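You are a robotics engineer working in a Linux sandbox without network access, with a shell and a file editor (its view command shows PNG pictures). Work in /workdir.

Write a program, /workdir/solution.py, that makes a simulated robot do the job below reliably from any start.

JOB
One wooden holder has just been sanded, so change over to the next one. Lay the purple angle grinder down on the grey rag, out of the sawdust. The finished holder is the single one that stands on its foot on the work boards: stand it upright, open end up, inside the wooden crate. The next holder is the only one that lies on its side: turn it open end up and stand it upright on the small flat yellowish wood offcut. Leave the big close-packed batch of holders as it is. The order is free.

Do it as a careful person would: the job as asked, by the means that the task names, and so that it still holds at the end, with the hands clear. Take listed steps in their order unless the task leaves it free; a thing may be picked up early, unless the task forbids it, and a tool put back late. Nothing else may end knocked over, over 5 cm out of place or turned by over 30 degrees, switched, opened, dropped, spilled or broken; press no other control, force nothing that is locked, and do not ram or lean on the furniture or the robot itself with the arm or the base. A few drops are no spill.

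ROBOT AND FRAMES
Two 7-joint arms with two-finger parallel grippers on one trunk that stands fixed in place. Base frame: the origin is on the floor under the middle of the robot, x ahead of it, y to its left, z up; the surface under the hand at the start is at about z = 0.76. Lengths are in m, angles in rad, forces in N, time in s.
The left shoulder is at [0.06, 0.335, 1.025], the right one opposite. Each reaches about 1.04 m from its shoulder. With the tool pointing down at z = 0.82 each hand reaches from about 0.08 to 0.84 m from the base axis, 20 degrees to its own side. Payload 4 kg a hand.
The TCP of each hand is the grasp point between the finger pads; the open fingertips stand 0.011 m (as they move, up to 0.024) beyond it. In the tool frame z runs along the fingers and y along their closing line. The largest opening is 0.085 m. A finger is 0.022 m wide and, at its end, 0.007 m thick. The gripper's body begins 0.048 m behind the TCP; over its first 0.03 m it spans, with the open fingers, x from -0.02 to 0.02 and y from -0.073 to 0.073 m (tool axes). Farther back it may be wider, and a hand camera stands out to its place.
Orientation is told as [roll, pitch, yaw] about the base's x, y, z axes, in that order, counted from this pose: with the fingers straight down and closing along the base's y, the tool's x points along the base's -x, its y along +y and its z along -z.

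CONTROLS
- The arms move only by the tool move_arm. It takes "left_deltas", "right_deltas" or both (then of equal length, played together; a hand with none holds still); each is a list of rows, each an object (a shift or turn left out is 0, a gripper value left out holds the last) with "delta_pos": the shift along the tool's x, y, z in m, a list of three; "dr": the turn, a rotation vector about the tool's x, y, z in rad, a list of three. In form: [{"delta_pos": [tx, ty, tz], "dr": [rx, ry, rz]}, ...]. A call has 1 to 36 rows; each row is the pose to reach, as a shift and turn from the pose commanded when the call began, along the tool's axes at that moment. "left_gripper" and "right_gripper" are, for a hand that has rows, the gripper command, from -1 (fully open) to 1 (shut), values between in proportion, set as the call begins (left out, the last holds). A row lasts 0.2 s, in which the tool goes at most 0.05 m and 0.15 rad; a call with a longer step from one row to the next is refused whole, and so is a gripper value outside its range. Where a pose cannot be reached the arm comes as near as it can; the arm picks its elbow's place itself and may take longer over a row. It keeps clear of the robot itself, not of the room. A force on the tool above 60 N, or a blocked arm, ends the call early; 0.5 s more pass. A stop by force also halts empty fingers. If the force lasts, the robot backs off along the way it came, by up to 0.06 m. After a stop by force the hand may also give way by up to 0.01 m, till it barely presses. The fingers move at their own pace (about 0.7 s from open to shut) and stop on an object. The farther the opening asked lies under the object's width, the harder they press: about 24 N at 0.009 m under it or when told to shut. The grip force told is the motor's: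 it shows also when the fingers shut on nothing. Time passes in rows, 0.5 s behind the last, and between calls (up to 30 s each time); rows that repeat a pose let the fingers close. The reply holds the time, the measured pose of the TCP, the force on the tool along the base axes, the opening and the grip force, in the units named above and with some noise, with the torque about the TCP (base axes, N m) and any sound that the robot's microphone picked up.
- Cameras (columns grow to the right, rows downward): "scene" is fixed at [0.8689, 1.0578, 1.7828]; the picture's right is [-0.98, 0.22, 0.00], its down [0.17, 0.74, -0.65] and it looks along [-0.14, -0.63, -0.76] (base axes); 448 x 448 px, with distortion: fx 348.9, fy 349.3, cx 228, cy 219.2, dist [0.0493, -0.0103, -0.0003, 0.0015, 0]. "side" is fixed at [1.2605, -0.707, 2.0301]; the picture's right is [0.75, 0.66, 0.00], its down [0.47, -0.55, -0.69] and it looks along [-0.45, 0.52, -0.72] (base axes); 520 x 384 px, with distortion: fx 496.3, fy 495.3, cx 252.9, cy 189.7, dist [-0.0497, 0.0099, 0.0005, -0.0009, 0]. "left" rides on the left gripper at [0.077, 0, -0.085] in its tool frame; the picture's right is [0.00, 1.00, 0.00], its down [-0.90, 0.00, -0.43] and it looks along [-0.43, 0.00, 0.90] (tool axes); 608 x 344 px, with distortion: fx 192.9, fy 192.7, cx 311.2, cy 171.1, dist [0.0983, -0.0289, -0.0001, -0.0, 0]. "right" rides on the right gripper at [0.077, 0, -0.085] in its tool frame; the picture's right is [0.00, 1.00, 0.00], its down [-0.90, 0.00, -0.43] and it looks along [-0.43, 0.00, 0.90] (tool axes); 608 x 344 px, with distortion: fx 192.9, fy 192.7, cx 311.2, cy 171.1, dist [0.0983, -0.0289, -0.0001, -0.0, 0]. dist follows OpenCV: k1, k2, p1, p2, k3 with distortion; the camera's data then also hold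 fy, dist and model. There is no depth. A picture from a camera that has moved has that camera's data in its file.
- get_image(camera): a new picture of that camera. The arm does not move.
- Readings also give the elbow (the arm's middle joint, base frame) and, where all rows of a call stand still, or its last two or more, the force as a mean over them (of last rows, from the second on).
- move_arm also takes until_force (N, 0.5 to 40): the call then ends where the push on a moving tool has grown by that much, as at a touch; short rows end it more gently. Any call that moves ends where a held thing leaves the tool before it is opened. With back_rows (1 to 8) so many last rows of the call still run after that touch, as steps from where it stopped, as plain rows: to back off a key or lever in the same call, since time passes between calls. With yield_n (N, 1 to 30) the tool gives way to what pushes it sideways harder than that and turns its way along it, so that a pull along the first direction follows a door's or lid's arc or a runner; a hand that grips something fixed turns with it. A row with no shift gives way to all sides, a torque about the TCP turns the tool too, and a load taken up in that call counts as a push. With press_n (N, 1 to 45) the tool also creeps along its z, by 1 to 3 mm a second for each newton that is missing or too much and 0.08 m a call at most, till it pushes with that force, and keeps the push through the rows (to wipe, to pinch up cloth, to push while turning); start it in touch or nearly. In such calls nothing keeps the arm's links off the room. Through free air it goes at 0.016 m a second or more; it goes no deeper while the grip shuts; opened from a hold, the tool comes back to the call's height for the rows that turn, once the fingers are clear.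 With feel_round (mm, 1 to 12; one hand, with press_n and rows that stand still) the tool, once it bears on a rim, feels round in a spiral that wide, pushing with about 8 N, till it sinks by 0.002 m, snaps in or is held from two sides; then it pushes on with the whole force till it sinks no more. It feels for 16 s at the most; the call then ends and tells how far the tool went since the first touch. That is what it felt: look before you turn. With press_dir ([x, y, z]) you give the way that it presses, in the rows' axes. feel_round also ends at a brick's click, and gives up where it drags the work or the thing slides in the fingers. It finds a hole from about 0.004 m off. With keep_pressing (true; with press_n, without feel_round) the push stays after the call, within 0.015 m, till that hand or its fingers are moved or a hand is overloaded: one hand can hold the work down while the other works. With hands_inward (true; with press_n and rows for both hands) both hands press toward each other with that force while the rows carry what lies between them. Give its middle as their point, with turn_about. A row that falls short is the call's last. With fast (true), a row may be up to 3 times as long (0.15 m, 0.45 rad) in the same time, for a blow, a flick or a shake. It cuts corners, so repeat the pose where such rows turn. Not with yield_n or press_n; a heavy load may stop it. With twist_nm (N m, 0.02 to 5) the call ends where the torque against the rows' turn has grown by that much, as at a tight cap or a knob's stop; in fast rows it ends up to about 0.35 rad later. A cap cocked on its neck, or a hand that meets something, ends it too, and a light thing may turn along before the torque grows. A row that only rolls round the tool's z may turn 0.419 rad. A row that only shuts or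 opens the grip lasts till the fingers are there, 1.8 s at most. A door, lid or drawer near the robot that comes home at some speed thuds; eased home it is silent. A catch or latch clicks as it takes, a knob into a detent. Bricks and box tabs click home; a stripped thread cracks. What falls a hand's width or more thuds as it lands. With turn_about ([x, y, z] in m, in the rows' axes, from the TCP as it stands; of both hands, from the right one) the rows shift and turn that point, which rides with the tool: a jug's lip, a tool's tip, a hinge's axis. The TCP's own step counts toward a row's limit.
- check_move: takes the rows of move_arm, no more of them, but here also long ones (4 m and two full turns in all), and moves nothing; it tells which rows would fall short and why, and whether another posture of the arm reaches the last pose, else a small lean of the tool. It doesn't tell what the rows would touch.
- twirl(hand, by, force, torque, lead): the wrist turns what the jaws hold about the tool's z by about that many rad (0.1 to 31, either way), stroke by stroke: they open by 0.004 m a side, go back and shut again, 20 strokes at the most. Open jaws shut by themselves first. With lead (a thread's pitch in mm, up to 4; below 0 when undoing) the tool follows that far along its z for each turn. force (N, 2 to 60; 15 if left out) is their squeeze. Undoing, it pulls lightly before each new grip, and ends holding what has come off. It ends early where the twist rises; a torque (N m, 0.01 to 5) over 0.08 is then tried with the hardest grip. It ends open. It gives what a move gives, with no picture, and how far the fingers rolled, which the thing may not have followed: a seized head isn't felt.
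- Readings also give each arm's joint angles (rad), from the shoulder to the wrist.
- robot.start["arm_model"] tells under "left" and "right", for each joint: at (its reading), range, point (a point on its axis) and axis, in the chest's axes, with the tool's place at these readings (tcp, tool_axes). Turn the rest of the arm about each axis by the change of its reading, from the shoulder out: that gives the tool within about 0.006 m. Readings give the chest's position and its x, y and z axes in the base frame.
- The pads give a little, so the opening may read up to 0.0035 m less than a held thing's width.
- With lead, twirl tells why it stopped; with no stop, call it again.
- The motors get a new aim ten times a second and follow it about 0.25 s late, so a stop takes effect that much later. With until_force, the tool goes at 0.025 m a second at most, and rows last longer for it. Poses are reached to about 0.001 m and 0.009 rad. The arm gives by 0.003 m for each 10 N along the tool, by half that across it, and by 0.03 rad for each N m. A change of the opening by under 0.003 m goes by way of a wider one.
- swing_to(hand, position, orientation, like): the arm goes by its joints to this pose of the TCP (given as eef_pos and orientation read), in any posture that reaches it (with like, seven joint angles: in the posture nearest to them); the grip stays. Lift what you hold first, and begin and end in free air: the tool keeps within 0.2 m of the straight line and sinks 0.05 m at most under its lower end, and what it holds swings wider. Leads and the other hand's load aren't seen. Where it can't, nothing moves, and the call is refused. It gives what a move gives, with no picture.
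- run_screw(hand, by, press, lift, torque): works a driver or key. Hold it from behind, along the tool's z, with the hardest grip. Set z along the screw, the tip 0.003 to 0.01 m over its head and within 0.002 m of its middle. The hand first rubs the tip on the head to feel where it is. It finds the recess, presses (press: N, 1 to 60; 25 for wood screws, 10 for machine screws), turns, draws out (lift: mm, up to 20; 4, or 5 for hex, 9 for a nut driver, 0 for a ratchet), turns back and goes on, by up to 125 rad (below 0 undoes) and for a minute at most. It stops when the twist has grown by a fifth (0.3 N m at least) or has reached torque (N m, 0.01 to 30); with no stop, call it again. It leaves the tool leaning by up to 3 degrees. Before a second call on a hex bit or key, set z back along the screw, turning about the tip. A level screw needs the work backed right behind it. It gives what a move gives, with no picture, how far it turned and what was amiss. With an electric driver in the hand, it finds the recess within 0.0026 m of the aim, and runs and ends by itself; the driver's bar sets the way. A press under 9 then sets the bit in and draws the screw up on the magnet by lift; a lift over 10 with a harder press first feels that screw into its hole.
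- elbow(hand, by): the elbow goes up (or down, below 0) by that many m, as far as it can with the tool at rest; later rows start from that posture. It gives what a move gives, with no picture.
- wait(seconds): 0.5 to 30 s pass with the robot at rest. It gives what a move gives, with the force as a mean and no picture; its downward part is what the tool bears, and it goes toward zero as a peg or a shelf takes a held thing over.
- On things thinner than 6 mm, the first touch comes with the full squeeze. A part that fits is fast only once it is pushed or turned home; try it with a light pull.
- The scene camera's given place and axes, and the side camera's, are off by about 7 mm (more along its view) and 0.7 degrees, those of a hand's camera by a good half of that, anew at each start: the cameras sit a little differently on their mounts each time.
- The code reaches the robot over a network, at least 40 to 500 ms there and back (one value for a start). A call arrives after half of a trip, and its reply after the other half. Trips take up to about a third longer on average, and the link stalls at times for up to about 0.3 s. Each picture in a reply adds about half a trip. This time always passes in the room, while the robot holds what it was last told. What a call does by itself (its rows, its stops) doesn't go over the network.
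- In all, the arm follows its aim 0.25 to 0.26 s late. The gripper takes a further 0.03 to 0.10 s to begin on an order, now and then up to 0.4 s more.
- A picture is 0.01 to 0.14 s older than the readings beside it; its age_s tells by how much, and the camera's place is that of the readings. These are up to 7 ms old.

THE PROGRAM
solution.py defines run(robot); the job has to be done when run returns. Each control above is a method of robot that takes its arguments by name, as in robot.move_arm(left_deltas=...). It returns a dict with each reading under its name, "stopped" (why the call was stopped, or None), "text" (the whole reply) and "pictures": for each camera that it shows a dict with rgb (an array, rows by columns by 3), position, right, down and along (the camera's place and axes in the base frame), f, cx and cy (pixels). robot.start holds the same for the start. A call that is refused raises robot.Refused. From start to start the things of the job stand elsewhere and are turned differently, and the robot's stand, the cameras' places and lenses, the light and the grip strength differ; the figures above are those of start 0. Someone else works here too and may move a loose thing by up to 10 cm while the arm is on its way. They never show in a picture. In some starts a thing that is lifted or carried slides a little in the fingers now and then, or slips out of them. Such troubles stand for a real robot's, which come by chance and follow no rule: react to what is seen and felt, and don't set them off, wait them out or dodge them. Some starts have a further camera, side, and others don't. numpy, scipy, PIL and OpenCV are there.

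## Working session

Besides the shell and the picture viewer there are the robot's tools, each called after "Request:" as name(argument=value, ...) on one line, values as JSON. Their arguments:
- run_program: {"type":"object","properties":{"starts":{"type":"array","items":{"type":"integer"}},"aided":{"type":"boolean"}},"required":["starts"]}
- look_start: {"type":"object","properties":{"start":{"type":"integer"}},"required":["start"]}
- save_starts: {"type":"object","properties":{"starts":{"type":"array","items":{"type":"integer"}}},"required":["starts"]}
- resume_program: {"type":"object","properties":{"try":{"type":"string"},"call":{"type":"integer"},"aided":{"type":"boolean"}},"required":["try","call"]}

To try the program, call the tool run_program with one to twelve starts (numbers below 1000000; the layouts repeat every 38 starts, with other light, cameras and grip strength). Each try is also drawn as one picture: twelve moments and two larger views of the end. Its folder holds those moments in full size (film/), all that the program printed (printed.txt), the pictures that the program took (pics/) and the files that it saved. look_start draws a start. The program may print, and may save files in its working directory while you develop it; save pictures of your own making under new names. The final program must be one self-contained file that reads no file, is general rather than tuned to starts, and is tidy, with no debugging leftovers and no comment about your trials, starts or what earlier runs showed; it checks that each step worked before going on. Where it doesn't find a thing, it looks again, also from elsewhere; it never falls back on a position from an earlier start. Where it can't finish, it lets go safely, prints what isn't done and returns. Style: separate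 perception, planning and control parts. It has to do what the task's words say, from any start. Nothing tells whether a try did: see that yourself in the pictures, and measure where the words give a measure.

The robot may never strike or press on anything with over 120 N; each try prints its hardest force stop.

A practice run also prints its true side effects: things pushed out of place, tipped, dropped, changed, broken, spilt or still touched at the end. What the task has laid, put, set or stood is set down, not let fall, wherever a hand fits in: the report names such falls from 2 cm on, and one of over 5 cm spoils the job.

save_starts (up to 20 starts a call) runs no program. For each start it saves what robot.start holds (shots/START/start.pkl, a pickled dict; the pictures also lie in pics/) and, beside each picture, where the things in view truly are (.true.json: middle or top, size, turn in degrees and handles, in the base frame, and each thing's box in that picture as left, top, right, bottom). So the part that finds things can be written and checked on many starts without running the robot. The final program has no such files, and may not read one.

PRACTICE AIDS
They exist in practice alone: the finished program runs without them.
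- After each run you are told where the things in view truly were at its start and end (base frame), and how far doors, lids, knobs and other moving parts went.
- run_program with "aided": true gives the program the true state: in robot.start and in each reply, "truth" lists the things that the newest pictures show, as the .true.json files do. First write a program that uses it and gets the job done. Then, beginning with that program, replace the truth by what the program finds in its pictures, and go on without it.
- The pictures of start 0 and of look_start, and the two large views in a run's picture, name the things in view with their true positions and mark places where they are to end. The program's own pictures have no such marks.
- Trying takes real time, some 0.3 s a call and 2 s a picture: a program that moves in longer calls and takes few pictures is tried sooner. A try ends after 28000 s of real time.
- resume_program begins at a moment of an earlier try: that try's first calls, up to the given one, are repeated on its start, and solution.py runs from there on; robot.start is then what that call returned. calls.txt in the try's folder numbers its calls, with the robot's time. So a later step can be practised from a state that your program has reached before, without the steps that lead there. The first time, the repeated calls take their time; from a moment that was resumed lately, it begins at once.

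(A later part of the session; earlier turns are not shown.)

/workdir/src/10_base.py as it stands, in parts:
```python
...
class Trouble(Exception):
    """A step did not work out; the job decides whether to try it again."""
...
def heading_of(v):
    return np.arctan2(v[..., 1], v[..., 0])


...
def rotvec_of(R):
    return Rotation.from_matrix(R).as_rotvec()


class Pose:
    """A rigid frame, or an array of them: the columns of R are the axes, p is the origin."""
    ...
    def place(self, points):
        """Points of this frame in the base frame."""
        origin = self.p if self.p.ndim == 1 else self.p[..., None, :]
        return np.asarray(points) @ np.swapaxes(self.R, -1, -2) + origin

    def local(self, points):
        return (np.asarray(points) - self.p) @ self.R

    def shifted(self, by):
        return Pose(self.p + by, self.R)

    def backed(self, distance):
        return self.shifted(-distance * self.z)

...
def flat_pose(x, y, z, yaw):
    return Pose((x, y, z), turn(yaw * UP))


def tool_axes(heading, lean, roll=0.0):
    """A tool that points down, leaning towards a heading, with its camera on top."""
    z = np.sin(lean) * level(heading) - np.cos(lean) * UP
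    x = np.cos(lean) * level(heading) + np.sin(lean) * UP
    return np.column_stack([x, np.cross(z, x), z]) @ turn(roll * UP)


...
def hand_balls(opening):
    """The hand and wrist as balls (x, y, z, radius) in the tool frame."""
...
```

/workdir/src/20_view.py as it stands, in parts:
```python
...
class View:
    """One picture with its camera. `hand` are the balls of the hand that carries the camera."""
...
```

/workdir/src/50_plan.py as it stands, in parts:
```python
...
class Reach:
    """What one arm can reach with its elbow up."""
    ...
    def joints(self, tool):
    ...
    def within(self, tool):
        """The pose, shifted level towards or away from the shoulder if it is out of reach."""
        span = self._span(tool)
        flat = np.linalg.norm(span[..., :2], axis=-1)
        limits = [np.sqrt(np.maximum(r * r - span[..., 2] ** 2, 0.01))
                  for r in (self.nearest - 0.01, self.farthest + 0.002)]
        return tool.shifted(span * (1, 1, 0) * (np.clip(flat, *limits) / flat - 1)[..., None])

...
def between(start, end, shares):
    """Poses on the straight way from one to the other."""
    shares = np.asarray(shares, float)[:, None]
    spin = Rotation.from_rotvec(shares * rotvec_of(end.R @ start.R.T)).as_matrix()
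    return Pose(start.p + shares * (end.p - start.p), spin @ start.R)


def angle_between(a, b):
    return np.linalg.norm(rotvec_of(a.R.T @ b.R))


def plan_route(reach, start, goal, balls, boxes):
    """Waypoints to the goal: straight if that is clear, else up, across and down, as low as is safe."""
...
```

```bash
cd /workdir; cat src/50_plan.py; cat dev/lib.py dev/collect.py dev/t_plan.py
```

```text
# =============================================================================
# Planning: reach, clearance and routes
# =============================================================================

APPROACH = 0.09         # the hand comes in, and backs out, this far along its fingers
LEAST_CLEARANCE = 0.010
GOOD_CLEARANCE = 0.035


@dataclass
class Box:
    pose: Pose
    half: tuple
    flare: float = 0.0    # how much wider it gets per unit of its height

    def distance(self, points):
        x, y, z = np.moveaxis(self.pose.local(points), -1, 0)
        wider = self.flare * np.clip(z, -self.half[2], self.half[2])
        x, y, z = np.abs(x) - self.half[0] - wider, np.abs(y) - self.half[1] - wider, np.abs(z) - self.half[2]
        outside = np.sqrt(x.clip(0) ** 2 + y.clip(0) ** 2 + z.clip(0) ** 2)
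        return outside + np.minimum(np.maximum(np.maximum(x, y), z), 0)


def holder_boxes(holder):
    return [Box(holder, (holder_width(0.0), holder_width(0.0), HOLDER_HALF), np.tan(HOLDER_TAPER))]


def crate_boxes(crate):
    (x, y), z, wall, post = CRATE_HALF, CRATE_HEIGHT / 2, CRATE_WALL / 2, CRATE_POST / 2
    parts = [((side * (x - wall), 0, z), (wall, y, z)) for side in (-1, 1)]
    parts += [((0, side * (y - wall), z), (x, wall, z)) for side in (-1, 1)]
    parts += [((a * (x - CRATE_WALL - post), b * (y - CRATE_WALL - post), z), (post, post, z))
              for a in (-1, 1) for b in (-1, 1)]
    return [Box(crate @ Pose(centre), half) for centre, half in parts]


def grinder_boxes(grinder):
    return [Box(grinder @ Pose(((GRINDER_TAIL + 0.06) / 2, 0, 0)), ((0.06 - GRINDER_TAIL) / 2, 0.031, 0.033)),
            Box(grinder @ Pose(((GRINDER_NOSE + 0.06) / 2, 0, 0)), ((GRINDER_NOSE - 0.06) / 2, 0.04, 0.04)),
            Box(grinder @ Pose(GRINDER_PAD), (GRINDER_PAD_RADIUS, 0.016, GRINDER_PAD_RADIUS))]


def offcut_boxes(offcut):
    return [Box(offcut @ Pose((0, 0, OFFCUT_HEIGHT / 2)), (0.041, 0.041, OFFCUT_HEIGHT / 2))]


def rag_boxes(rag, ground):
    (x, y), size, angle = cv2.minAreaRect(rag.astype(np.float32))
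    return [Box(flat_pose(x, y, ground + 0.015, deg(angle)), (size[0] / 2 - 0.015, size[1] / 2 - 0.015, 0.015))]


HOLDER_BALLS = np.array([(a * (holder_width(z) - 0.008), b * (holder_width(z) - 0.008), z, 0.009)
                         for a, b in itertools.product((-1, 0, 1), repeat=2)
                         for z in (-0.05, -0.025, 0.0, 0.025, 0.05)])
GRINDER_BALLS = np.array(
    [(x, 0, 0, 0.032) for x in np.arange(GRINDER_TAIL + 0.025, GRINDER_NOSE - 0.02, 0.025)]
    + [(*(GRINDER_PAD + 0.042 * np.array([np.cos(a), 0, np.sin(a)])), 0.014) for a in np.arange(10) * np.pi / 5])


def balls_in(frame, balls):
    return np.column_stack([frame.place(balls[:, :3]), balls[:, 3]])


def clearance(poses, balls, boxes):
    """For each pose, the least distance between balls that ride with it and the boxes."""
    centres = poses.place(balls[:, :3])
    least = np.full(centres.shape[:-2], 1.0)
    low, high = centres.reshape(-1, 3).min(0), centres.reshape(-1, 3).max(0)
    for box in boxes:
        if np.linalg.norm(box.pose.p - box.pose.p.clip(low, high)) < np.linalg.norm(box.half) + 0.15:
            least = np.minimum(least, np.min(box.distance(centres) - balls[:, 3], -1))
    return least


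def tightness(clear, least=LEAST_CLEARANCE, good=GOOD_CLEARANCE):
    """A cost: 0 with good clearance, 1 with the least allowed, infinite below it."""
    return np.where(clear < least, np.inf, ramp(clear, good, least) ** 2)


@dataclass
class Scene:
    """What is known of the bench."""

    ground: float
    crate: Pose
    finished: Pose
    next: Pose
    offcut: Pose
    grinder: Pose
    rag: np.ndarray
    bare: np.ndarray

    def boxes(self, *without):
        parts = {"bench": [Box(Pose((0.8, 0.3, self.ground - 0.5)), (1.0, 1.5, 0.492))],
                 "crate": crate_boxes(self.crate), "finished": holder_boxes(self.finished),
                 "next": holder_boxes(self.next), "offcut": offcut_boxes(self.offcut),
                 "grinder": grinder_boxes(self.grinder), "rag": rag_boxes(self.rag, self.ground)}
        return [box for name, boxes in parts.items() if name not in without for box in boxes]

    def in_crate(self, point):
        return bool(np.all(np.abs(self.crate.local(point)[:2]) < CRATE_HALF))

    def support_under(self, point):
        if self.in_crate(point):
            return self.ground + CRATE_FLOOR
        return self.ground + OFFCUT_HEIGHT * (gap(point, self.offcut.p) < 0.03)


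class Reach:
    """What one arm can reach with its elbow up."""

    def __init__(self, start, side):
        model = start["arm_model"][side]
        self.side = side
        self.mirror = 1 if side == "left" else -1
        joints = np.array([model["point"][1], model["point"][3], model["point"][5], model["tcp"]])
        self.shoulder = np.array(start["chest position"]) + np.array(start["chest axes"]).T @ joints[0]
        self.upper, self.fore, self.hand = np.linalg.norm(np.diff(joints, axis=0), axis=1)
        self.nearest, self.farthest = 0.29, self.upper + self.fore - 0.008

    def _span(self, tool):
        return tool.backed(self.hand).p - self.shoulder

    def joints(self, tool):
        span = self._span(tool)
        length, heading = np.linalg.norm(span, axis=-1), heading_of(span)
        a, b = self.upper, self.fore
        elbow = np.pi - np.arccos(np.clip((a * a + b * b - length ** 2) / (2 * a * b), -1, 1))
        lift = np.arccos(span[..., 2] / length) - np.arccos(
            np.clip((a * a + length ** 2 - b * b) / (2 * a * length), -1, 1))
        angles = np.stack([heading, lift + elbow], -1)
        forearm = Rotation.from_euler("ZY", angles.reshape(-1, 2)).as_matrix().reshape(tool.R.shape)
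        m = np.swapaxes(forearm, -1, -2) @ tool.R * (-1, -1, 1)
        wrist = np.stack([np.arctan2(m[..., 1, 2], m[..., 0, 2]), np.arccos(m[..., 2, 2].clip(-1, 1)),
                          np.arctan2(m[..., 2, 1], -m[..., 2, 0])], -1)
        flipped = wrap(wrist * (1, -1, 1) + (np.pi, 0, np.pi))
        better = np.abs(flipped[..., ::2]).max(-1) + 0.3 < np.abs(wrist[..., ::2]).max(-1)
        wrist = np.where(better[..., None], flipped, wrist) * (self.mirror, 1, self.mirror)
        return np.concatenate([np.stack([-self.mirror * heading, lift, 0 * lift, elbow], -1), wrist], -1)

    def cost(self, tool):
        """How awkward a pose is; infinite if it is out of reach."""
        length, q = np.linalg.norm(self._span(tool), axis=-1), np.abs(self.joints(tool))
        roll = np.maximum(q[..., 4], q[..., 6])
        cost = (0.5 * ramp(length, self.farthest - 0.03, self.farthest) ** 2 + ramp(length, 0.40, self.nearest) ** 2
                + 0.08 * roll + ramp(roll, 1.9, 2.7) + ramp(q[..., 5], 1.6, 1.95) + ramp(q[..., 0], 1.2, 2.0))
        able = (length > self.nearest) & (length < self.farthest) & (roll < 2.7) & (q[..., 5] < 1.95)
        return np.where(able, cost, np.inf)

    def within(self, tool):
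        """The pose, shifted level towards or away from the shoulder if it is out of reach."""
        span = self._span(tool)
        flat = np.linalg.norm(span[..., :2], axis=-1)
        limits = [np.sqrt(np.maximum(r * r - span[..., 2] ** 2, 0.01))
                  for r in (self.nearest - 0.01, self.farthest + 0.002)]
        return tool.shifted(span * (1, 1, 0) * (np.clip(flat, *limits) / flat - 1)[..., None])

    def heading_to(self, point):
        return heading_of(np.asarray(point)[..., :2] - self.shoulder[:2])


def whole_hand(opening=MAX_OPENING):
    return np.vstack([hand_balls(opening), CAMERA_BALLS])


def access_cost(reach, tools, boxes, opening=MAX_OPENING):
    """The cost of coming in to each of these poses along the fingers, or of backing out of it."""
    cost = reach.cost(tools)
    hand = whole_hand(opening)
    worst = np.zeros_like(cost)
    for back in (0.0, APPROACH / 2, APPROACH):
        able = np.isfinite(cost + worst)
        if able.any():
            worst[able] = np.maximum(worst[able], tightness(clearance(tools[able].backed(back), hand, boxes)))
    return cost + worst + 0.3 * reach.cost(reach.within(tools.backed(APPROACH)))


def between(start, end, shares):
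    """Poses on the straight way from one to the other."""
    shares = np.asarray(shares, float)[:, None]
    spin = Rotation.from_rotvec(shares * rotvec_of(end.R @ start.R.T)).as_matrix()
    return Pose(start.p + shares * (end.p - start.p), spin @ start.R)


def angle_between(a, b):
    return np.linalg.norm(rotvec_of(a.R.T @ b.R))


def plan_route(reach, start, goal, balls, boxes):
    """Waypoints to the goal: straight if that is clear, else up, across and down, as low as is safe."""
    def clear(a, b):
        count = 3 + int(np.linalg.norm(b.p - a.p) / 0.012 + angle_between(a, b) / 0.06)
        return clearance(reach.within(between(a, b, np.linspace(0, 1, count))), balls, boxes).min()

    leaving, arriving = (min(clear(end, end), GOOD_CLEARANCE) - 0.003 for end in (start, goal))
    if gap(start.p, goal.p) < 0.05 and clear(start, goal) >= min(leaving, arriving):
        return [goal]
    best, best_slack = None, -np.inf
    for height in np.arange(min(start.p[2], goal.p[2]), max(1.28, start.p[2] + 0.01), 0.02):
        for back in (0.0, 0.06):
            a, b = (end.backed(back * (end.p[2] < height)) for end in (start, goal))
            a, b = (reach.within(end.shifted(max(height - end.p[2], 0) * UP)) for end in (a, b))
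            slack = min(clear(start, a) - leaving, clear(b, goal) - arriving, clear(a, b) - GOOD_CLEARANCE + 0.005)
            if slack >= 0:
                return [a, b, goal]
            if slack > best_slack:
                best, best_slack = [a, b, goal], slack
    if best_slack + min(leaving, arriving) < min(leaving, arriving, 0.004) - 0.002:
        raise Trouble("no clear way")
    return best


def plan_viewpoints(reach, scene, target, distance, count):
    """Tool poses from which the camera has the target in plain view, from well apart."""
    options = []
    for side, slant, roll in itertools.product(deg(np.arange(-120, 121, 20)), deg((0, 15, 30, 45)), (0,)):
        heading = reach.heading_to(target) + side
        axes = tool_axes(heading, slant + deg(20), roll)
        eye = target - distance * (np.sin(slant) * level(heading) - np.cos(slant) * UP)
        options.append(Pose(eye - axes @ CAMERA_IN_TOOL.p, axes))
    tools = Pose.stack(options)
    eyes = (tools @ CAMERA_IN_TOOL).p
    around = target + 0.045 * np.array([level(a) for a in np.arange(6) * np.pi / 3])
    cost = reach.cost(tools) + tightness(clearance(tools, whole_hand(), scene.boxes()), 0.03, 0.06)
    cost += [3 * hidden_by(scene.crate, eye, around).mean() for eye in eyes]
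    chosen = []
    while len(chosen) < count and np.isfinite(cost.min()):
        chosen.append(tools[np.argmin(cost)])
        cost = cost + 3 * ramp(np.linalg.norm(eyes - eyes[np.argmin(cost)], axis=1), 0.8 * distance, 0)
    return chosen


# =============================================================================
# Planning: moving a holder
# =============================================================================

@dataclass
class Transfer:
    """Take a thing with the tool at `pick`, held as `grip` (tool in the thing's frame), to `target`."""

    pick: Pose
    grip: Pose
    target: Pose
    final: bool = True
    side: str = "left"


def holder_grips():
    """Grips across two opposite walls, in the holder's frame, with their costs."""
    grips, costs = [], []
    for lean in (0, 10, 20, 25, 30, 35, 40, 45, 50, 55, 60, 65, 70, 80, 90, 100, 110, 120, 130, 140, 150, 165):
        spots = (0.042, 0.030) if lean < 70 else (0.030, 0.0) if lean <= 100 else (-0.02, -0.04)
        for along, back, roll in itertools.product(spots, (0.0, 0.012), (0.0, np.pi)):
            grip = Pose(along * UP, tool_axes(0.0, deg(lean), roll)).backed(back)
            palm = hand_balls(0.066)
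            clear = clearance(grip, palm[np.abs(palm[:, 1]) < 0.03], holder_boxes(Pose()))
            if clear > 0.006 and grip.p[2] < 0.046:
                grips.append(grip)
                costs.append(15 * back + 8 * abs(along) + 0.1 * (roll > 0))
    return Pose.stack(grips), np.array(costs)


GRIPS, GRIP_COSTS = holder_grips()
QUARTERS = [Pose(R=turn(k * np.pi / 2 * UP)) for k in range(4)]


def holder_access(reach, holders, boxes, wanted=None):
    """Costs [pose, quarter, grip] of the open hand coming to holders at these poses."""
    wanted = np.ones(len(GRIPS), bool) if wanted is None else wanted
    cost = np.full((len(holders), 4, len(GRIPS)), np.inf)
    for k, quarter in enumerate(QUARTERS):
        tools = (holders @ quarter)[:, None] @ GRIPS[wanted]
        usable = (tools.z[..., 2] < -0.15) & (np.abs(tools.R[..., 2, 1]) < 0.6)
        part = np.full(usable.shape, np.inf)
        if usable.any():
            tools = tools[usable]
            part[usable] = access_cost(reach, tools, boxes) + 0.3 * ramp(tools.R[:, 2, 0], 0.0, -0.5)
        cost[:, k, wanted] = part
    return cost


def holder_picks(reach, holder, boxes):
    """For each grip, the cost and the tool pose of its best pick. The jaws may square a slanted holder."""
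    best, picks = np.full(len(GRIPS), np.inf), Pose(GRIPS.p, GRIPS.R)
    hand = hand_balls(MAX_OPENING)
    for skew in deg((0, 4, -4, 8, -8, 12, -12, 16, -16, 20, -20, 25, -25)):
        for quarter in QUARTERS:
            tools = (holder @ quarter @ GRIPS).spun(skew)
            usable = (tools.z[:, 2] < -0.15) & (np.abs(tools.R[:, 2, 1]) < 0.6) & (best > 8 * abs(skew))
            if not usable.any():
                continue
            tools, cost = tools[usable], np.full(len(GRIPS), np.inf)
            room = np.min([clearance(tools.backed(back), hand, holder_boxes(holder))
                           for back in np.arange(0, 0.06, 0.01)], 0)
            cost[usable] = (access_cost(reach, tools, boxes) + tightness(room, 0.002, 0.007) + 8 * abs(skew)
                            + 0.6 * ramp(tools.R[:, 2, 0], 0.0, -0.5))
            better = cost < best
            best[better] = cost[better]
            picks.p[better], picks.R[better] = tools.p[better[usable]], tools.R[better[usable]]
    return best + GRIP_COSTS, picks


def best_places(reach, targets, extra, boxes, wanted=None):
    """For each grip, the cost and the holder's pose of its best placing among the targets."""
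    cost = holder_access(reach, targets, boxes, wanted) + np.reshape(extra, (-1, 1, 1))
    cost = cost.reshape(-1, len(GRIPS))
    index, quarter = np.divmod(cost.argmin(0), 4)
    return cost.min(0), targets[index] @ Pose.stack(QUARTERS)[quarter]


def crate_places(reach, scene):
    """Places for the holder upright in the crate, the middle preferred."""
    spots = np.array(list(itertools.product(np.linspace(-0.12, 0.12, 13), np.linspace(-0.08, 0.08, 9), [0.0])))
    places = scene.crate.place(spots)
    spots, places = (v[gap(places, reach.shoulder) < 1.0] for v in (spots, places))
    targets = [holder_pose("standing", x, y, reach.heading_to((x, y)) + side, scene.ground + CRATE_FLOOR)
               for x, y, _ in places for side in deg((0, 18, -18, 36, -36))]
    if not targets:
        return np.full(len(GRIPS), np.inf), GRIPS
    targets = Pose.stack(targets)
    extra = 2 * np.repeat(np.linalg.norm(spots, axis=1), 5)
    extra += tightness(clearance(targets, HOLDER_BALLS, crate_boxes(scene.crate)), 0.015, 0.04)
    upright = (GRIPS.z[:, 2] < -0.45) & (GRIPS.R[:, 2, 0] >= 0)
    return best_places(reach, targets, extra, scene.boxes("finished"), upright)


def offcut_places(reach, scene):
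    """Places for the holder upright on the offcut; square with it, all four feet bear."""
    turns = deg(np.arange(-45, 45, 7.5))
    targets = Pose.stack([holder_pose("standing", *scene.offcut.p[:2], scene.offcut.yaw + angle,
                                      scene.ground + OFFCUT_HEIGHT) for angle in turns])
    return best_places(reach, targets, 0.5 * np.abs(turns), scene.boxes("next"))


def resting_spots(reach, scene, name, count=12):
    """Bare spots well within reach, apart from each other, for putting a holder down in between."""
    holder = getattr(scene, name)
    spots = np.column_stack([scene.bare, np.full(len(scene.bare), scene.ground + 0.02)])
    if not len(spots):
        return []
    room = clearance(Pose(spots), np.zeros((1, 4)), scene.boxes(name, "bench"))
    cost = (tightness(room, 0.08, 0.16) + gap(spots, holder.p) + 3 * np.abs(gap(spots, reach.shoulder) - 0.58)
            + np.where([scene.in_crate(spot) for spot in spots], np.inf, 0))
    chosen = []
    while len(chosen) < count and np.isfinite(cost.min()):
        chosen.append(spots[np.argmin(cost)])
        cost[gap(spots, chosen[-1]) < 0.06] = np.inf
    return chosen


def plan_holder(reach, scene, name, places):
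    """The next transfer of a holder towards `places`: directly, or to a rest where it can be taken anew."""
    holder, boxes = getattr(scene, name), scene.boxes(name)
    place_cost, targets = places
    pick_cost, picks = holder_picks(reach, holder, boxes)
    if not np.isfinite(pick_cost).any():
        raise Trouble("the holder cannot be gripped where it is")
    if not np.isfinite(place_cost).any():
        raise Trouble("the holder's place cannot be reached")
    grip = np.argmin(pick_cost + place_cost)
    best = pick_cost[grip] + place_cost[grip]
    plan = Transfer(picks[grip], GRIPS[grip], targets[grip]) if np.isfinite(best) else None
    regrip = 2.0
    if best < regrip + pick_cost.min() + (place_cost + GRIP_COSTS).min():
        return plan

    wanted = (pick_cost < pick_cost.min() + 1.5) | (place_cost < place_cost.min() + 1.0)
    stance, yaws = (("standing", np.arange(0, 90, 15)) if stance_of(holder) == "standing"
                    else ("lying", np.arange(0, 360, 15)))
    for spot in resting_spots(reach, scene, name):
        rests = Pose.stack([holder_pose(stance, *spot[:2], yaw, scene.ground) for yaw in deg(yaws)])
        access = holder_access(reach, rests, boxes, wanted)
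        onward = np.min(access + place_cost + GRIP_COSTS, (1, 2)).clip(max=20)
        turned = np.stack([np.sum(picks.R * ((rests @ quarter).R[:, None] @ GRIPS.R), (-1, -2))
                           for quarter in QUARTERS], 1)
        cost = (regrip + access + pick_cost + onward[:, None, None] + gap(spot, holder.p)
                + 0.2 * np.arccos(np.clip((turned - 1) / 2, -1, 1)))
        if cost.min() < best:
            best = cost.min()
            rest, quarter, grip = np.unravel_index(np.argmin(cost), cost.shape)
            plan = Transfer(picks[grip], GRIPS[grip], rests[rest] @ QUARTERS[quarter], final=False)
    if plan is None:
        raise Trouble("no room to take the holder anew")
    return plan
import sys,pickle,time,glob,os
for _f in sorted(glob.glob('/workdir/src/*.py')): exec(compile(open(_f).read(),_f,'exec'))
def tr(truth,name,f=lambda t:True):
    for t in truth:
        if t['name']==name and f(t): return t
def overlay(v,items,scale=1):
    im=cv2.resize(np.ascontiguousarray(v.rgb[...,::-1]).astype(np.uint8),None,fx=scale,fy=scale,interpolation=cv2.INTER_CUBIC)
    for W,pose in items:
        P=pose.place(W.points); s=v.pose.p-P
        vis=np.maximum((W.faces@pose.R.T*s).sum(1),(W.other_faces@pose.R.T*s).sum(1))>0
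        for q in (v.project(P[vis])+0.5)*scale-0.5: cv2.circle(im,(int(round(q[0])),int(round(q[1]))),0 if scale<2 else 1,(0,255,0),-1)
    return im
def survey(f):
    D=pickle.load(open(f,'rb'))
    V=[View(s['pic'],hand_balls(0.085)) for s in D['shots'] if s['hand']=='left']
    c=f+'.cal'
    if os.path.exists(c): p,R,z=pickle.load(open(c,'rb')); M=Pose(p,R)
    else: M,z=calibrate(V); pickle.dump((M.p,M.R,z),open(c,'wb'))
    for v in V: v.pose=v.given@M
    T=D['start']['truth']+sum((s['truth'] for s in D['shots']),[])
    return V,M,z,T,D
sys.path.insert(0,'/workdir/dev')
def true_scene(s):
    import summ
    T=summ.truth(s); z=0.782
    c=tr(T,'crate'); h=tr(T,'rough wooden holder',lambda t:t['tilt']<30); l=tr(T,'rough wooden holder',lambda t:t['tilt']>30); o=tr(T,'wood offcut'); g=tr(T,'angle grinder'); r=tr(T,'grey rag')
    G=Grid((-0.1,0.1),(-0.13,0.09),0.01); rag=G.points(0)[...,:2].reshape(-1,2)+r['centre'][:2]
    off=np.array(l['centre'][:2])-[0.635,0.82]
    bare=Grid((0.38,1.1),(0.1,0.95),0.032).points(0)[...,:2].reshape(-1,2)+off
    S=Scene(z,flat_pose(*c['top'][:2],z,deg(c['yaw'])),holder_pose('standing',*h['centre'][:2],deg(h['yaw']),z),holder_pose('lying',*l['centre'][:2],deg(110),z),flat_pose(*o['centre'][:2],z,deg(o['yaw'])),flat_pose(*g['centre'],deg(-4)),rag,bare)
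    return S,pickle.load(open(f'/workdir/shots/{s}/start.pkl','rb'))
def ld(tool): return f"({tool.p[0]:.2f},{tool.p[1]:.2f},{tool.p[2]:.2f} h{np.degrees(heading_of(tool.z)):.0f} l{np.degrees(np.arccos(-tool.z[2])):.0f}{'^' if tool.R[2,0]>0 else 'v'})"
import numpy as np, pickle
from scipy.spatial.transform import Rotation as Rot
R0=np.diag([-1.,1,-1])
def toolR(head,tilt,roll=0):
    h=np.radians(head);t=np.radians(tilt)
    f=np.array([np.cos(h),np.sin(h),0]);u=np.array([0,0,1.])
    z=np.sin(t)*f-np.cos(t)*u; x=np.cos(t)*f+np.sin(t)*u
    return np.column_stack([x,np.cross(z,x),z])@Rot.from_euler('z',roll,degrees=True).as_matrix()
def rpy(R): return Rot.from_matrix(R@R0.T).as_euler('xyz').tolist()
def like(side,p,R):
    s=1 if side=='left' else -1
    d=np.array(p)-0.3095*R[:,2]-[0.06,0.335*s,1.025]
    n=np.linalg.norm(d);h=np.arctan2(d[1],d[0]);a,b=0.4208,0.3143
    q4=np.pi-np.arccos(np.clip((a*a+b*b-n*n)/(2*a*b),-1,1))
    q2=np.arccos(d[2]/n)-np.arccos(np.clip((a*a+n*n-b*b)/(2*a*n),-1,1))
    M=Rot.from_euler('ZY',[h,q2+q4]).inv()*Rot.from_matrix(R@np.diag([-1.,-1,1]))
    e=M.as_euler('ZYZ'); e2=(e*[1,-1,1]+[np.pi,0,np.pi]+np.pi)%(2*np.pi)-np.pi
    e=min(e,e2,key=lambda e:abs(e[0])+abs(e[2]))
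    return [-s*h,q2,0,q4,s*e[0],e[1],s*e[2]]
def run(robot):
    shots=[]
    def look(hand,p,head,tilt,roll=0):
        R=toolR(head,tilt,roll); L=[float(x) for x in like(hand,p,R)]
        try: r=robot.swing_to(hand=hand,position=list(p),orientation=rpy(R),like=L)
        except robot.Refused as e:
            print('refused',p,head,tilt,e);return
        g=robot.get_image(camera=hand)
        shots.append(dict(hand=hand,pic=g['pictures'][hand],pos=r[hand+'_eef_pos'],ori=r[hand+'_orientation'],truth=g['truth']))
        if robot.start['left_eef_pos'][0]==0.4237: print(np.round(L,2),r[hand+'_joint angles'])
    s=robot.start
    rows=lambda h:[{'delta_pos':[0,0,-(1.18-s[h+'_eef_pos'][2])*i/5]} for i in range(1,6)]
    robot.move_arm(left_deltas=rows('left'),right_deltas=rows('right'))
    look('right',(0.45,-0.35,1.2),10,35)
    look('left',(0.42,0.50,1.12),-40,20)
    look('left',(0.40,0.65,1.12),40,20)
    look('left',(0.55,0.85,1.12),20,35)
    look('left',(0.72,0.65,1.20),10,50)
    look('left',(0.72,0.35,1.20),35,45)
    look('left',(0.82,0.22,1.12),-10,50)
    look('left',(0.70,-0.02,1.10),-5,40,-30)
    look('left',(0.52,0.18,1.12),-50,25)
    pickle.dump(dict(start={k:v for k,v in s.items()},shots=shots),open('shots.pkl','wb'))
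exec(open('/workdir/dev/lib.py').read())
os.chdir('/workdir'); print(len(GRIPS))
for s in range(28):
    S,st=true_scene(s); R=Reach(st,'left'); t=time.time()
    ns=[level(S.crate.yaw+k*np.pi/2) for k in range(4)]; n=max(ns,key=lambda n:n@(R.shoulder-S.crate.p))
    res=[]
    for D in np.arange(0,0.2,0.02):
        c,tg=crate_places(R,replace(S,crate=S.crate.shifted(D*n)))
        if np.isfinite(c.min()):
            g=np.argmin(c); res.append(f"{D:.2f}:{c.min():.1f}{ld(tg[g]@GRIPS[g])[-6:]}")
            if c.min()<0.8 or len(res)>2: break
    pc,pk=holder_picks(R,S.finished,S.boxes('finished')); g=np.argmin(pc)
    print(s,f"r={gap(S.crate.p,R.shoulder):.2f}",' '.join(res),'| pick',f'{pc.min():.1f}',ld(pk[g]),f'{time.time()-t:.1f}s')
```

View /workdir/start0/pics/000_scene.png

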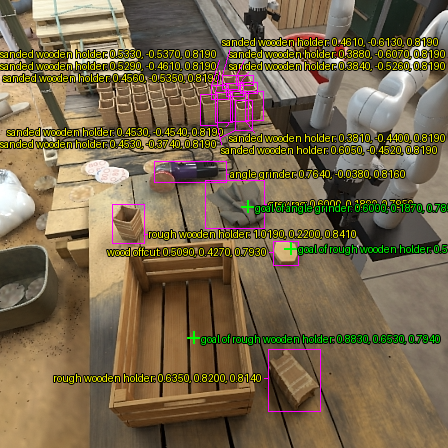

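View /workdir/start0/pics/000_side.png

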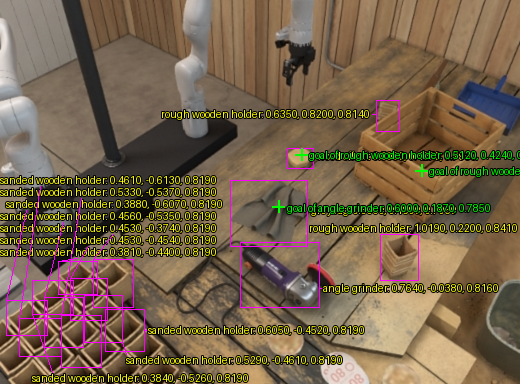

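```bash
cd /workdir; ls runs runs/003_start0 runs/003_start0/pics runs/004_start0; cat dev/summ.py; python3 - <<'E'
import json,glob
for f in sorted(glob.glob('shots/0/pics/*.true.json'))[:1]:
    print(f); print(open(f).read()[:3000])
E
cat runs/004_start0/calls.txt | head -30
```

```text
runs:
003_start0
004_start0
004_start11
004_start13
004_start2
004_start4
004_start5

runs/003_start0:
calls.txt
film
film.png
pics
printed.txt
shots.pkl
solution.py

runs/003_start0/pics:
000_left.json
000_left.png
000_right.json
000_right.png
000_scene.json
000_scene.png
000_side.json
000_side.png
005_left.json
005_left.png
007_left.json
007_left.png
010_left.json
010_left.png
012_left.json
012_left.png
014_left.json
014_left.png
017_left.json
017_left.png
020_left.json
020_left.png
023_left.json
023_left.png
026_left.json
026_left.png
028_left.json
028_left.png
031_left.json
031_left.png
033_left.json
033_left.png
036_left.json
036_left.png
038_left.json
038_left.png
041_left.json
041_left.png
044_left.json
044_left.png
047_right.json
047_right.png

runs/004_start0:
calls.txt
film
film.png
pics
printed.txt
shots.pkl
shots.pkl.cal
solution.py
import json,glob,pickle,os,sys
import numpy as np
def truth(s):
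    T={}
    out=[]
    for f in glob.glob(f'shots/{s}/pics/*.true.json'):
        for t in json.load(open(f))['things']:
            k=(t['name'],tuple(t.get('centre',t.get('top'))))
            if k not in T: T[k]=t
    return list(T.values())
if __name__=='__main__':
  for s in sorted(int(x) for x in os.listdir('shots')):
    d=pickle.load(open(f'shots/{s}/start.pkl','rb'))
    print('==',s,list(d['pictures']),d['left_eef_pos'],d['right_eef_pos'],np.round(d['pictures']['scene']['position'],2),d['chest position'])
    for t in sorted(truth(s),key=lambda t:t['name']):
        if t['name'].startswith('sanded'): continue
        print('   ',{k:v for k,v in t.items() if k not in('box',)})
shots/0/pics/000_left.true.json
{"time_s": 0.0, "things": [{"name": "angle grinder", "centre": [0.764, -0.038, 0.816], "size": [0.291, 0.072, 0.077], "yaw": -4.0, "tilt": 97, "foot_top_z": [0.767, 0.865], "box": [33, 214, 113, 292]}, {"name": "grey rag", "centre": [0.6, 0.189, 0.795], "corners": [[0.725, 0.086, 0.783], [0.636, 0.28, 0.808], [0.539, 0.269, 0.812], [0.511, 0.043, 0.784]], "top_z": 0.827, "box": [70, 161, 212, 247]}, {"name": "rough wooden holder", "centre": [1.019, 0.22, 0.841], "size": [0.07, 0.07, 0.118], "yaw": -29.0, "tilt": 0, "foot_top_z": [0.782, 0.9], "box": [196, 309, 231, 376]}, {"name": "crate", "top": [0.883, 0.653, 0.794], "size": [0.326, 0.274], "yaw": 83.0}, {"name": "rough wooden holder", "centre": [0.635, 0.82, 0.814], "size": [0.07, 0.07, 0.118], "yaw": -160.0, "tilt": 87, "foot_top_z": [0.776, 0.852], "box": [427, 196, 517, 253]}, {"name": "wood offcut", "centre": [0.509, 0.427, 0.793], "size": [0.087, 0.083, 0.022], "yaw": -111.0, "tilt": 0, "foot_top_z": [0.782, 0.804], "box": [252, 143, 298, 184]}, {"name": "sanded wooden holder", "centre": [0.381, -0.44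, 0.819], "size": [0.07, 0.07, 0.118], "yaw": -89.0, "tilt": 0, "foot_top_z": [0.76, 0.878]}, {"name": "sanded wooden holder", "centre": [0.453, -0.454, 0.819], "size": [0.07, 0.07, 0.118], "yaw": 91.0, "tilt": 0, "foot_top_z": [0.76, 0.878]}, {"name": "sanded wooden holder", "centre": [0.453, -0.374, 0.819], "size": [0.07, 0.07, 0.118], "yaw": 179.0, "tilt": 0, "foot_top_z": [0.76, 0.878]}, {"name": "sanded wooden holder", "centre": [0.384, -0.526, 0.819], "size": [0.07, 0.07, 0.118], "yaw": 0.0, "tilt": 0, "foot_top_z": [0.76, 0.878]}, {"name": "sanded wooden holder", "centre": [0.456, -0.535, 0.819], "size": [0.07, 0.07, 0.118], "yaw": 0.0, "tilt": 0, "foot_top_z": [0.76, 0.878]}, {"name": "sanded wooden holder", "centre": [0.529, -0.461, 0.819], "size": [0.07, 0.07, 0.118], "yaw": -180.0, "tilt": 0, "foot_top_z": [0.76, 0.878]}, {"name": "sanded wooden holder", "centre": [0.388, -0.607, 0.819], "size": [0.07, 0.07, 0.118], "yaw": -90.0, "tilt": 0, "foot_top_z": [0.76, 0.878]}, {"name": "sanded wooden holder", "centre": [0.533, -0.537, 0.819], "size": [0.07, 0.07, 0.118], "yaw": -90.0, "tilt": 0, "foot_top_z": [0.76, 0.878]}, {"name": "sanded wooden holder", "centre": [0.461, -0.613, 0.819], "size": [0.07, 0.07, 0.118], "yaw": -91.0, "tilt": 0, "foot_top_z": [0.76, 0.878]}, {"name": "sanded wooden holder", "centre": [0.605, -0.452, 0.819], "size": [0.07, 0.07, 0.118], "yaw": -90.0, "tilt": 0, "foot_top_z": [0.76, 0.878]}]}
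1 1.7 s move_arm
2 12.0 s swing_to
3 12.3 s get_image
4 25.1 s swing_to
5 25.4 s get_image
6 30.5 s swing_to
7 30.8 s get_image
8 33.7 s swing_to
9 34.1 s get_image
10 36.2 s swing_to
11 36.5 s get_image
12 42.1 s swing_to
13 42.4 s get_image
14 46.6 s swing_to
15 47.0 s get_image
16 52.0 s swing_to
17 52.3 s get_image
18 59.4 s swing_to
19 59.7 s get_image
```

```bash
cd /workdir; python3 - <<'E'
import cv2,glob,numpy as np
fs=sorted(glob.glob('runs/003_start0/pics/0*_left.png'))[1:]+['runs/003_start0/pics/047_right.png']
ims=[cv2.putText(cv2.resize(cv2.imread(f),(456,258)),f[-12:],(5,15),0,0.5,(0,255,0),1) for f in fs]
while len(ims)%4: ims.append(ims[0]*0)
cv2.imwrite('pics/sheet.png',np.vstack([np.hstack(ims[i:i+4]) for i in range(0,len(ims),4)]))
E
```

```text
(no output)
```

View /workdir/pics/sheet.png

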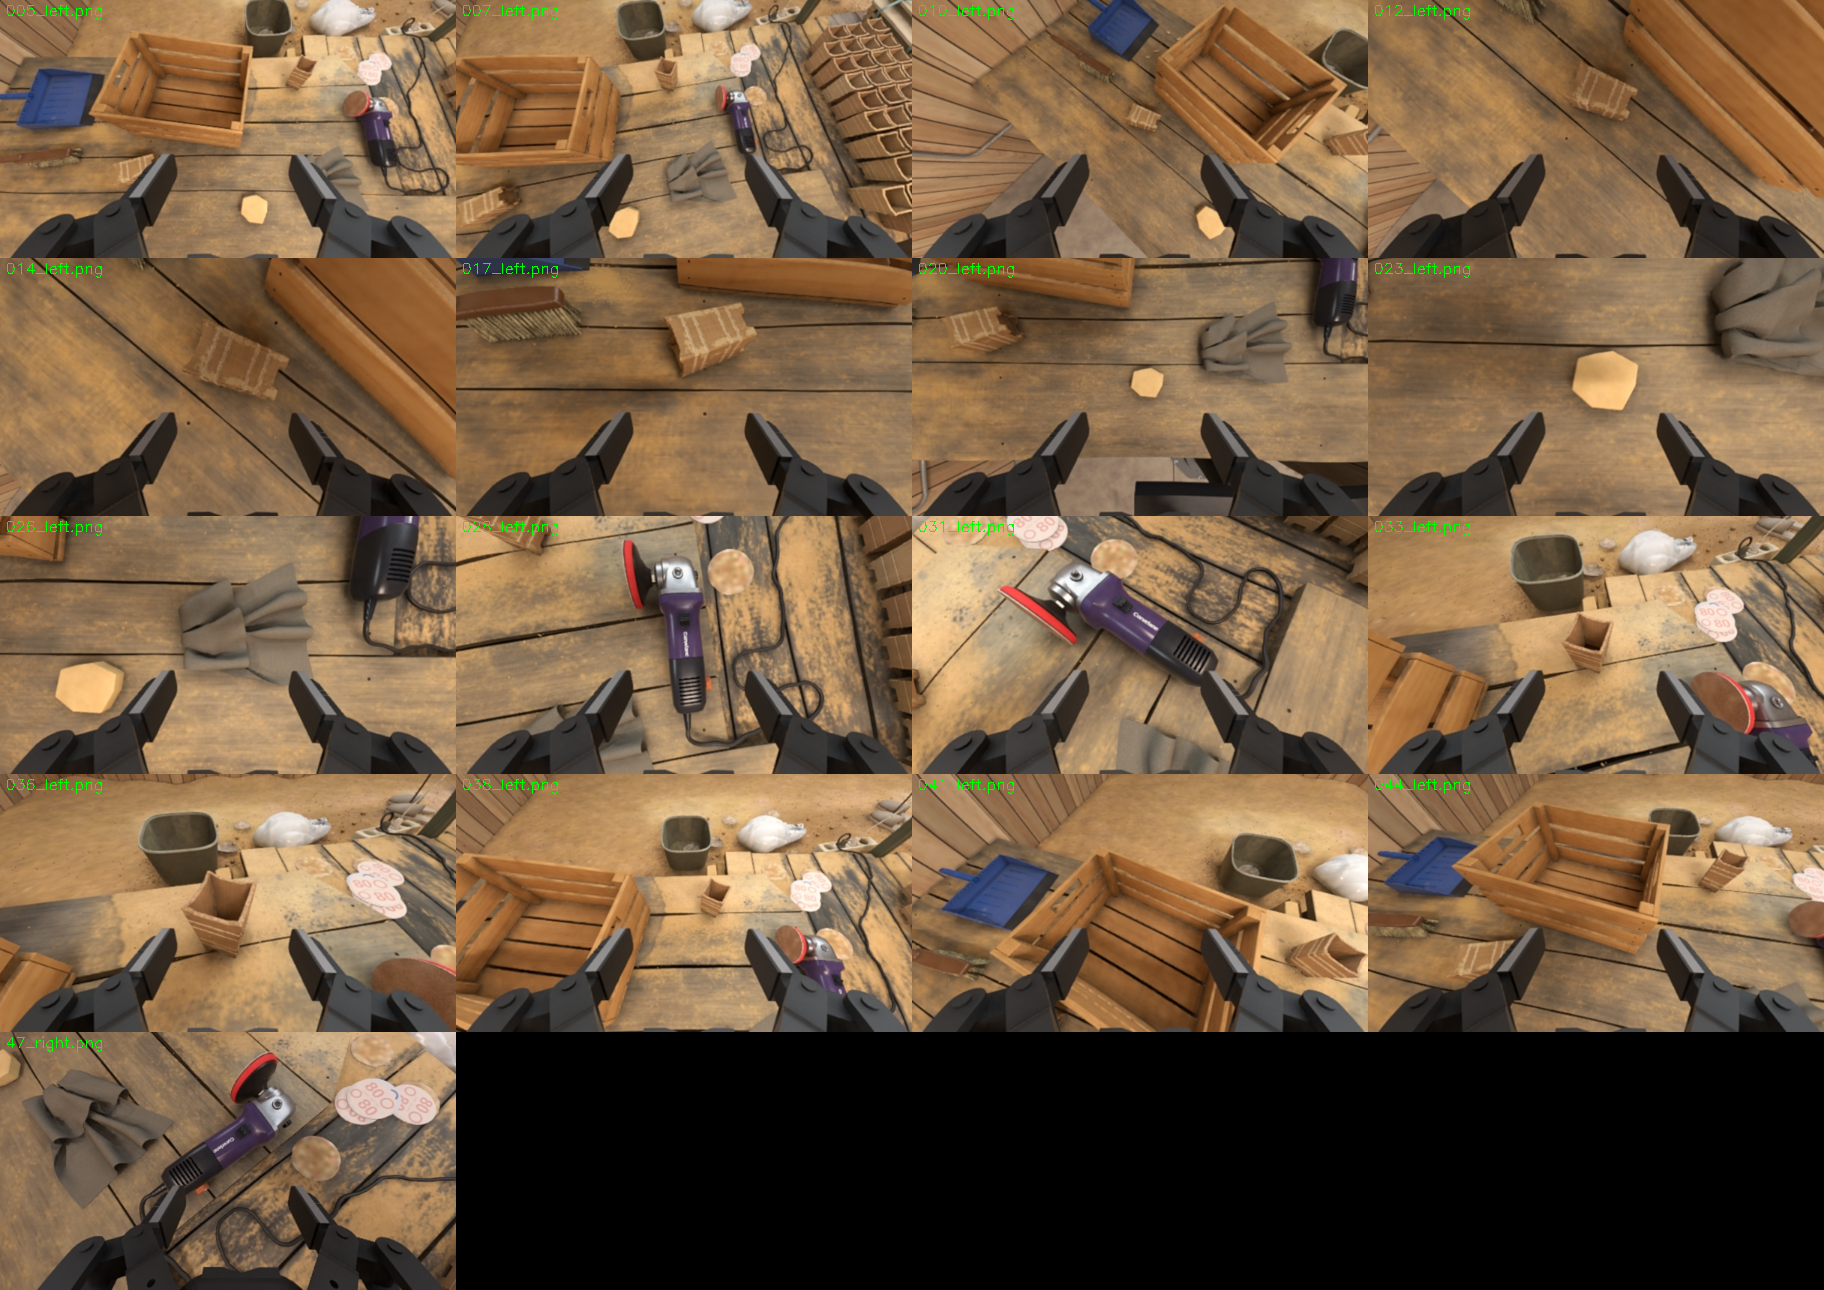

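```bash
cd /workdir; cat > src/60_arm.py <<'E'


# =============================================================================
# Control
# =============================================================================

TOOL_DOWN = np.diag([-1.0, 1.0, -1.0])
ROW_SHIFT, ROW_TURN, MOST_ROWS = 0.030, 0.10, 36
SWING_HEIGHT = 1.18


class Arm:
    """One arm with its gripper and camera, and its latest readings."""

    def __init__(self, robot, side):
        self.robot, self.side = robot, side
        self.reach = Reach(robot.start, side)
        self.mount = None
        self._read(robot.start)

    def _read(self, reply):
        def reading(name):
            return np.array(reply[f"{self.side}_{name}"], float)

        self.pose = Pose(reading("eef_pos"), Rotation.from_euler("xyz", reading("orientation")).as_matrix() @ TOOL_DOWN)
        self.force, self.torque = reading("force"), reading("ft_torque")
        self.width = float(reading("width"))
        self.stopped = reply.get("stopped")

    def _rows(self, poses):
        return {f"{self.side}_deltas": [{"delta_pos": self.pose.local(pose.p).tolist(),
                                         "dr": rotvec_of(self.pose.R.T @ pose.R).tolist()} for pose in poses]}

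    def _command(self, control, **arguments):
        try:
            self._read(control(**arguments))
        except self.robot.Refused as refusal:
            raise Trouble(f"the robot refused: {refusal}") from refusal

    def _steps(self, goal, pace):
        """Poses for rows that ease along the straight way to the goal, bent to stay within reach."""
        shares = np.linspace(0, 1, 60)
        way = self.reach.within(between(self.pose, goal, shares))
        size = np.maximum(np.linalg.norm(np.diff(way.p, axis=0), axis=1) / ROW_SHIFT,
                          angle_between(self.pose, goal) / (len(shares) - 1) / ROW_TURN) / pace
        progress = np.r_[0, np.cumsum(size + 1e-9)]
        count = int(np.ceil(progress[-1])) + 2
        speeds = np.minimum(1, np.minimum(np.arange(count) + 1, count - np.arange(count)) / 2.5)
        shares = np.interp(np.cumsum(speeds) / speeds.sum() * progress[-1], progress, shares)
        return self.reach.within(between(self.pose, goal, shares))

    def move(self, goal, pace=1.0):
        while len(steps := self._steps(goal, pace)) > MOST_ROWS - 8:
            self.move(steps[min(len(steps) // 2, MOST_ROWS - 14)], pace)
        self._command(self.robot.move_arm, **self._rows(steps))
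        if self.stopped:
            raise Trouble(f"the arm was stopped: {self.stopped}")
        if np.linalg.norm(self.pose.p - steps[-1].p) > 0.02 or angle_between(self.pose, steps[-1]) > 0.15:
            raise Trouble("the arm fell short")

    def feel_towards(self, goal, force, pace=0.2):
        """Creeps to the goal; tells whether a touch of that force ended the move."""
        pace = max(pace, np.linalg.norm(goal.p - self.pose.p) / ROW_SHIFT / (MOST_ROWS - 6))
        self._command(self.robot.move_arm, until_force=force, **self._rows(self._steps(goal, pace)))
        return bool(self.stopped)

    def can_follow(self, waypoints):
        poses, last = [], self.pose
        for waypoint in waypoints:
            poses += list(self.reach.within(between(last, waypoint, (0.25, 0.5, 0.75, 1.0))))
            last = waypoint
        try:
            reply = self.robot.check_move(**self._rows(poses))
        except self.robot.Refused:
            return False
        return not any("fall short" in key for key in reply)

    def swing(self, goal):
        """Goes by its joints into the posture with the elbow up. Both ends must be high above the bench."""
        self._command(self.robot.swing_to, hand=self.side, position=goal.p.tolist(),
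                      orientation=Rotation.from_matrix(goal.R @ TOOL_DOWN).as_euler("xyz").tolist(),
                      like=self.reach.joints(goal).tolist())
        if self.stopped:
            raise Trouble(f"the arm was stopped: {self.stopped}")

    def travel(self, goal, balls, boxes, then=()):
        """Goes to the goal clear of the boxes, in a posture from which the poses `then` can be reached."""
        route = plan_route(self.reach, self.pose, goal, balls, boxes)
        if not self.can_follow([*route, *then]):
            for waypoint in plan_route(self.reach, self.pose, self._high(self.pose), balls, boxes):
                self.move(waypoint)
            self.swing(self._high(goal))
            route = plan_route(self.reach, self.pose, goal, balls, boxes)
        for waypoint in route:
            if np.linalg.norm(waypoint.p - self.pose.p) > 0.001 or angle_between(waypoint, self.pose) > 0.01:
                self.move(waypoint)

    def _high(self, pose):
        return self.reach.within(pose.shifted(max(SWING_HEIGHT - pose.p[2], 0) * UP))

    def open_to(self, opening):
        """Sets the fingers; 0 shuts them on whatever is between them."""
        self._command(self.robot.move_arm, **self._rows([self.pose] * 5),
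                      **{f"{self.side}_gripper": 1 - 2 * min(opening / MAX_OPENING, 1.0)})

    def settle(self):
        """Waits a moment, for steady readings of force and torque."""
        self._command(self.robot.wait, seconds=0.6)

    def look(self, load=None):
        """A view from the hand's camera; `load` are the balls of a held thing that hides part of it."""
        picture = self.robot.get_image(camera=self.side)["pictures"][self.side]
        balls = hand_balls(self.width)
        view = View(picture, balls if load is None else np.vstack([balls, load]))
        if self.mount is not None:
            view.pose = view.given @ self.mount
        return view
E
cat > dev/rec.py <<'E'


# ---- dev tail: record calls
import pickle as _pk
class _Rec:
    def __init__(self, robot):
        self._r=robot; self.start=robot.start; self.Refused=robot.Refused; self.log=[]; self.truth=list(robot.start.get('truth') or []); self.t=0
    def __getattr__(self,name):
        f=getattr(self._r,name)
        def call(**kw):
            try: r=f(**kw)
            except self._r.Refused as e:
                self.log.append((name,kw,str(e))); print('   REFUSED',name,e); raise
            self.log.append((name,kw,r)); self.t=r.get('time_s',self.t)
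            if r.get('truth'): self.truth=list(r['truth'])+self.truth
            if r.get('stopped') and 'until_force' not in kw: print('   STOP',len(self.log),name,r['stopped'])
            if name=='check_move' and any('fall short' in k for k in r): print('   CHECK',len(self.log),r['text'][:200].replace('\n',' '))
            for k in r:
                if 'sound' in k or 'heard' in k: print('   SOUND',len(self.log),k,r[k])
            return r
        return call
def tr(truth,name,f=lambda t:True):
    for t in truth:
        if t['name']==name and f(t): return t
def ld(tool): return f"({tool.p[0]:.3f},{tool.p[1]:.3f},{tool.p[2]:.3f} h{np.degrees(heading_of(tool.z)):.0f} l{np.degrees(np.arccos(np.clip(-tool.z[2],-1,1))):.0f}{'^' if tool.R[2,0]>0 else 'v'})"
_run=run
def run(robot):
    rec=_Rec(robot)
    try: _run(rec)
    finally: _pk.dump(dict(start=dict(robot.start),log=rec.log),open('log.pkl','wb'))
E
cat > dev/exp1.py <<'E'
def run(robot):
    np.set_printoptions(precision=3,suppress=True)
    L,Rr=Arm(robot,'left'),Arm(robot,'right'); z=0.782
    for a in (L,Rr): a.move(a._high(a.pose))
    L.swing(Pose((0.45,0.5,1.2),tool_axes(0,deg(35))))
    g=flat_pose(*tr(robot.truth,'angle grinder')['centre'],deg(-6))
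    pick=g@Pose((0.03,0,0),tool_axes(0,deg(20)))
    Rr.swing(Rr._high(pick.backed(0.09))); Rr.move(pick.backed(0.09)); Rr.look(); Rr.settle(); print('tare',Rr.force,Rr.torque)
    print(Rr.feel_towards(pick,8),ld(Rr.pose)); Rr.look(); Rr.open_to(0); print('w',Rr.width,Rr.force,Rr.torque,ld(Rr.pose)); Rr.look()
    for dz in (0.01,0.025,0.05,0.12):
        Rr.move(pick.shifted(dz*UP),0.3); Rr.settle(); print(dz,Rr.width,Rr.force,Rr.torque,ld(Rr.pose)); Rr.look(); print(tr(robot.truth,'angle grinder'))
    put=flat_pose(0.6,0.187,g.p[2],deg(-6))@Pose((0.03,0,0),tool_axes(0,deg(20)))
    Rr.move(put.shifted(0.12*UP),0.6); Rr.settle(); print(Rr.width,Rr.force,Rr.torque,ld(Rr.pose)); Rr.look(); robot.get_image(camera='side')
    Rr.move(put.shifted(0.06*UP),0.6)
    for i in range(5):
        t=Rr.feel_towards(put.shifted(-0.005*UP),4); s=Rr.stopped; Rr.settle(); print(t,s,Rr.force,Rr.torque,ld(Rr.pose))
        if Rr.force[2]>-1: break
    Rr.look(); Rr.open_to(0.085); Rr.look(); Rr.move(Rr.pose.backed(0.1),0.5); Rr.look(); print(tr(robot.truth,'angle grinder')); robot.get_image(camera='side')
    Rr.move(Rr._high(Rr.pose)); Rr.swing(Pose((0.45,-0.35,1.2),tool_axes(0,deg(35))))
    c=tr(robot.truth,'crate'); c=flat_pose(*c['top'][:2],z,deg(c['yaw'])); n=c.R[:,1]
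    L.open_to(0)
    hook=Pose(c.place((0,0.15-0.012-0.03,0.21-0.012)),tool_axes(heading_of(-n),deg(25)))
    L.move(hook.shifted(0.08*UP)); L.look(); print(L.feel_towards(hook,5),ld(L.pose))
    for f in (3,4,5):
        t=L.feel_towards(hook.shifted(0.045*n),f); L.settle(); print(t,L.force,ld(L.pose)); L.look(); print(tr(robot.truth,'crate'))
    L.move(L.pose.shifted(-0.02*n)); L.move(L.pose.shifted(0.1*UP))
E
cat > build.sh <<'E'
#!/bin/bash
# build.sh [extra files]: concatenates the parts into solution.py
cd /workdir; cat src/*.py "$@" > solution.py; python3 -m py_compile solution.py && wc -l solution.py
E
chmod +x build.sh; ./build.sh dev/exp1.py dev/rec.py
```

```text
1334 solution.py
```

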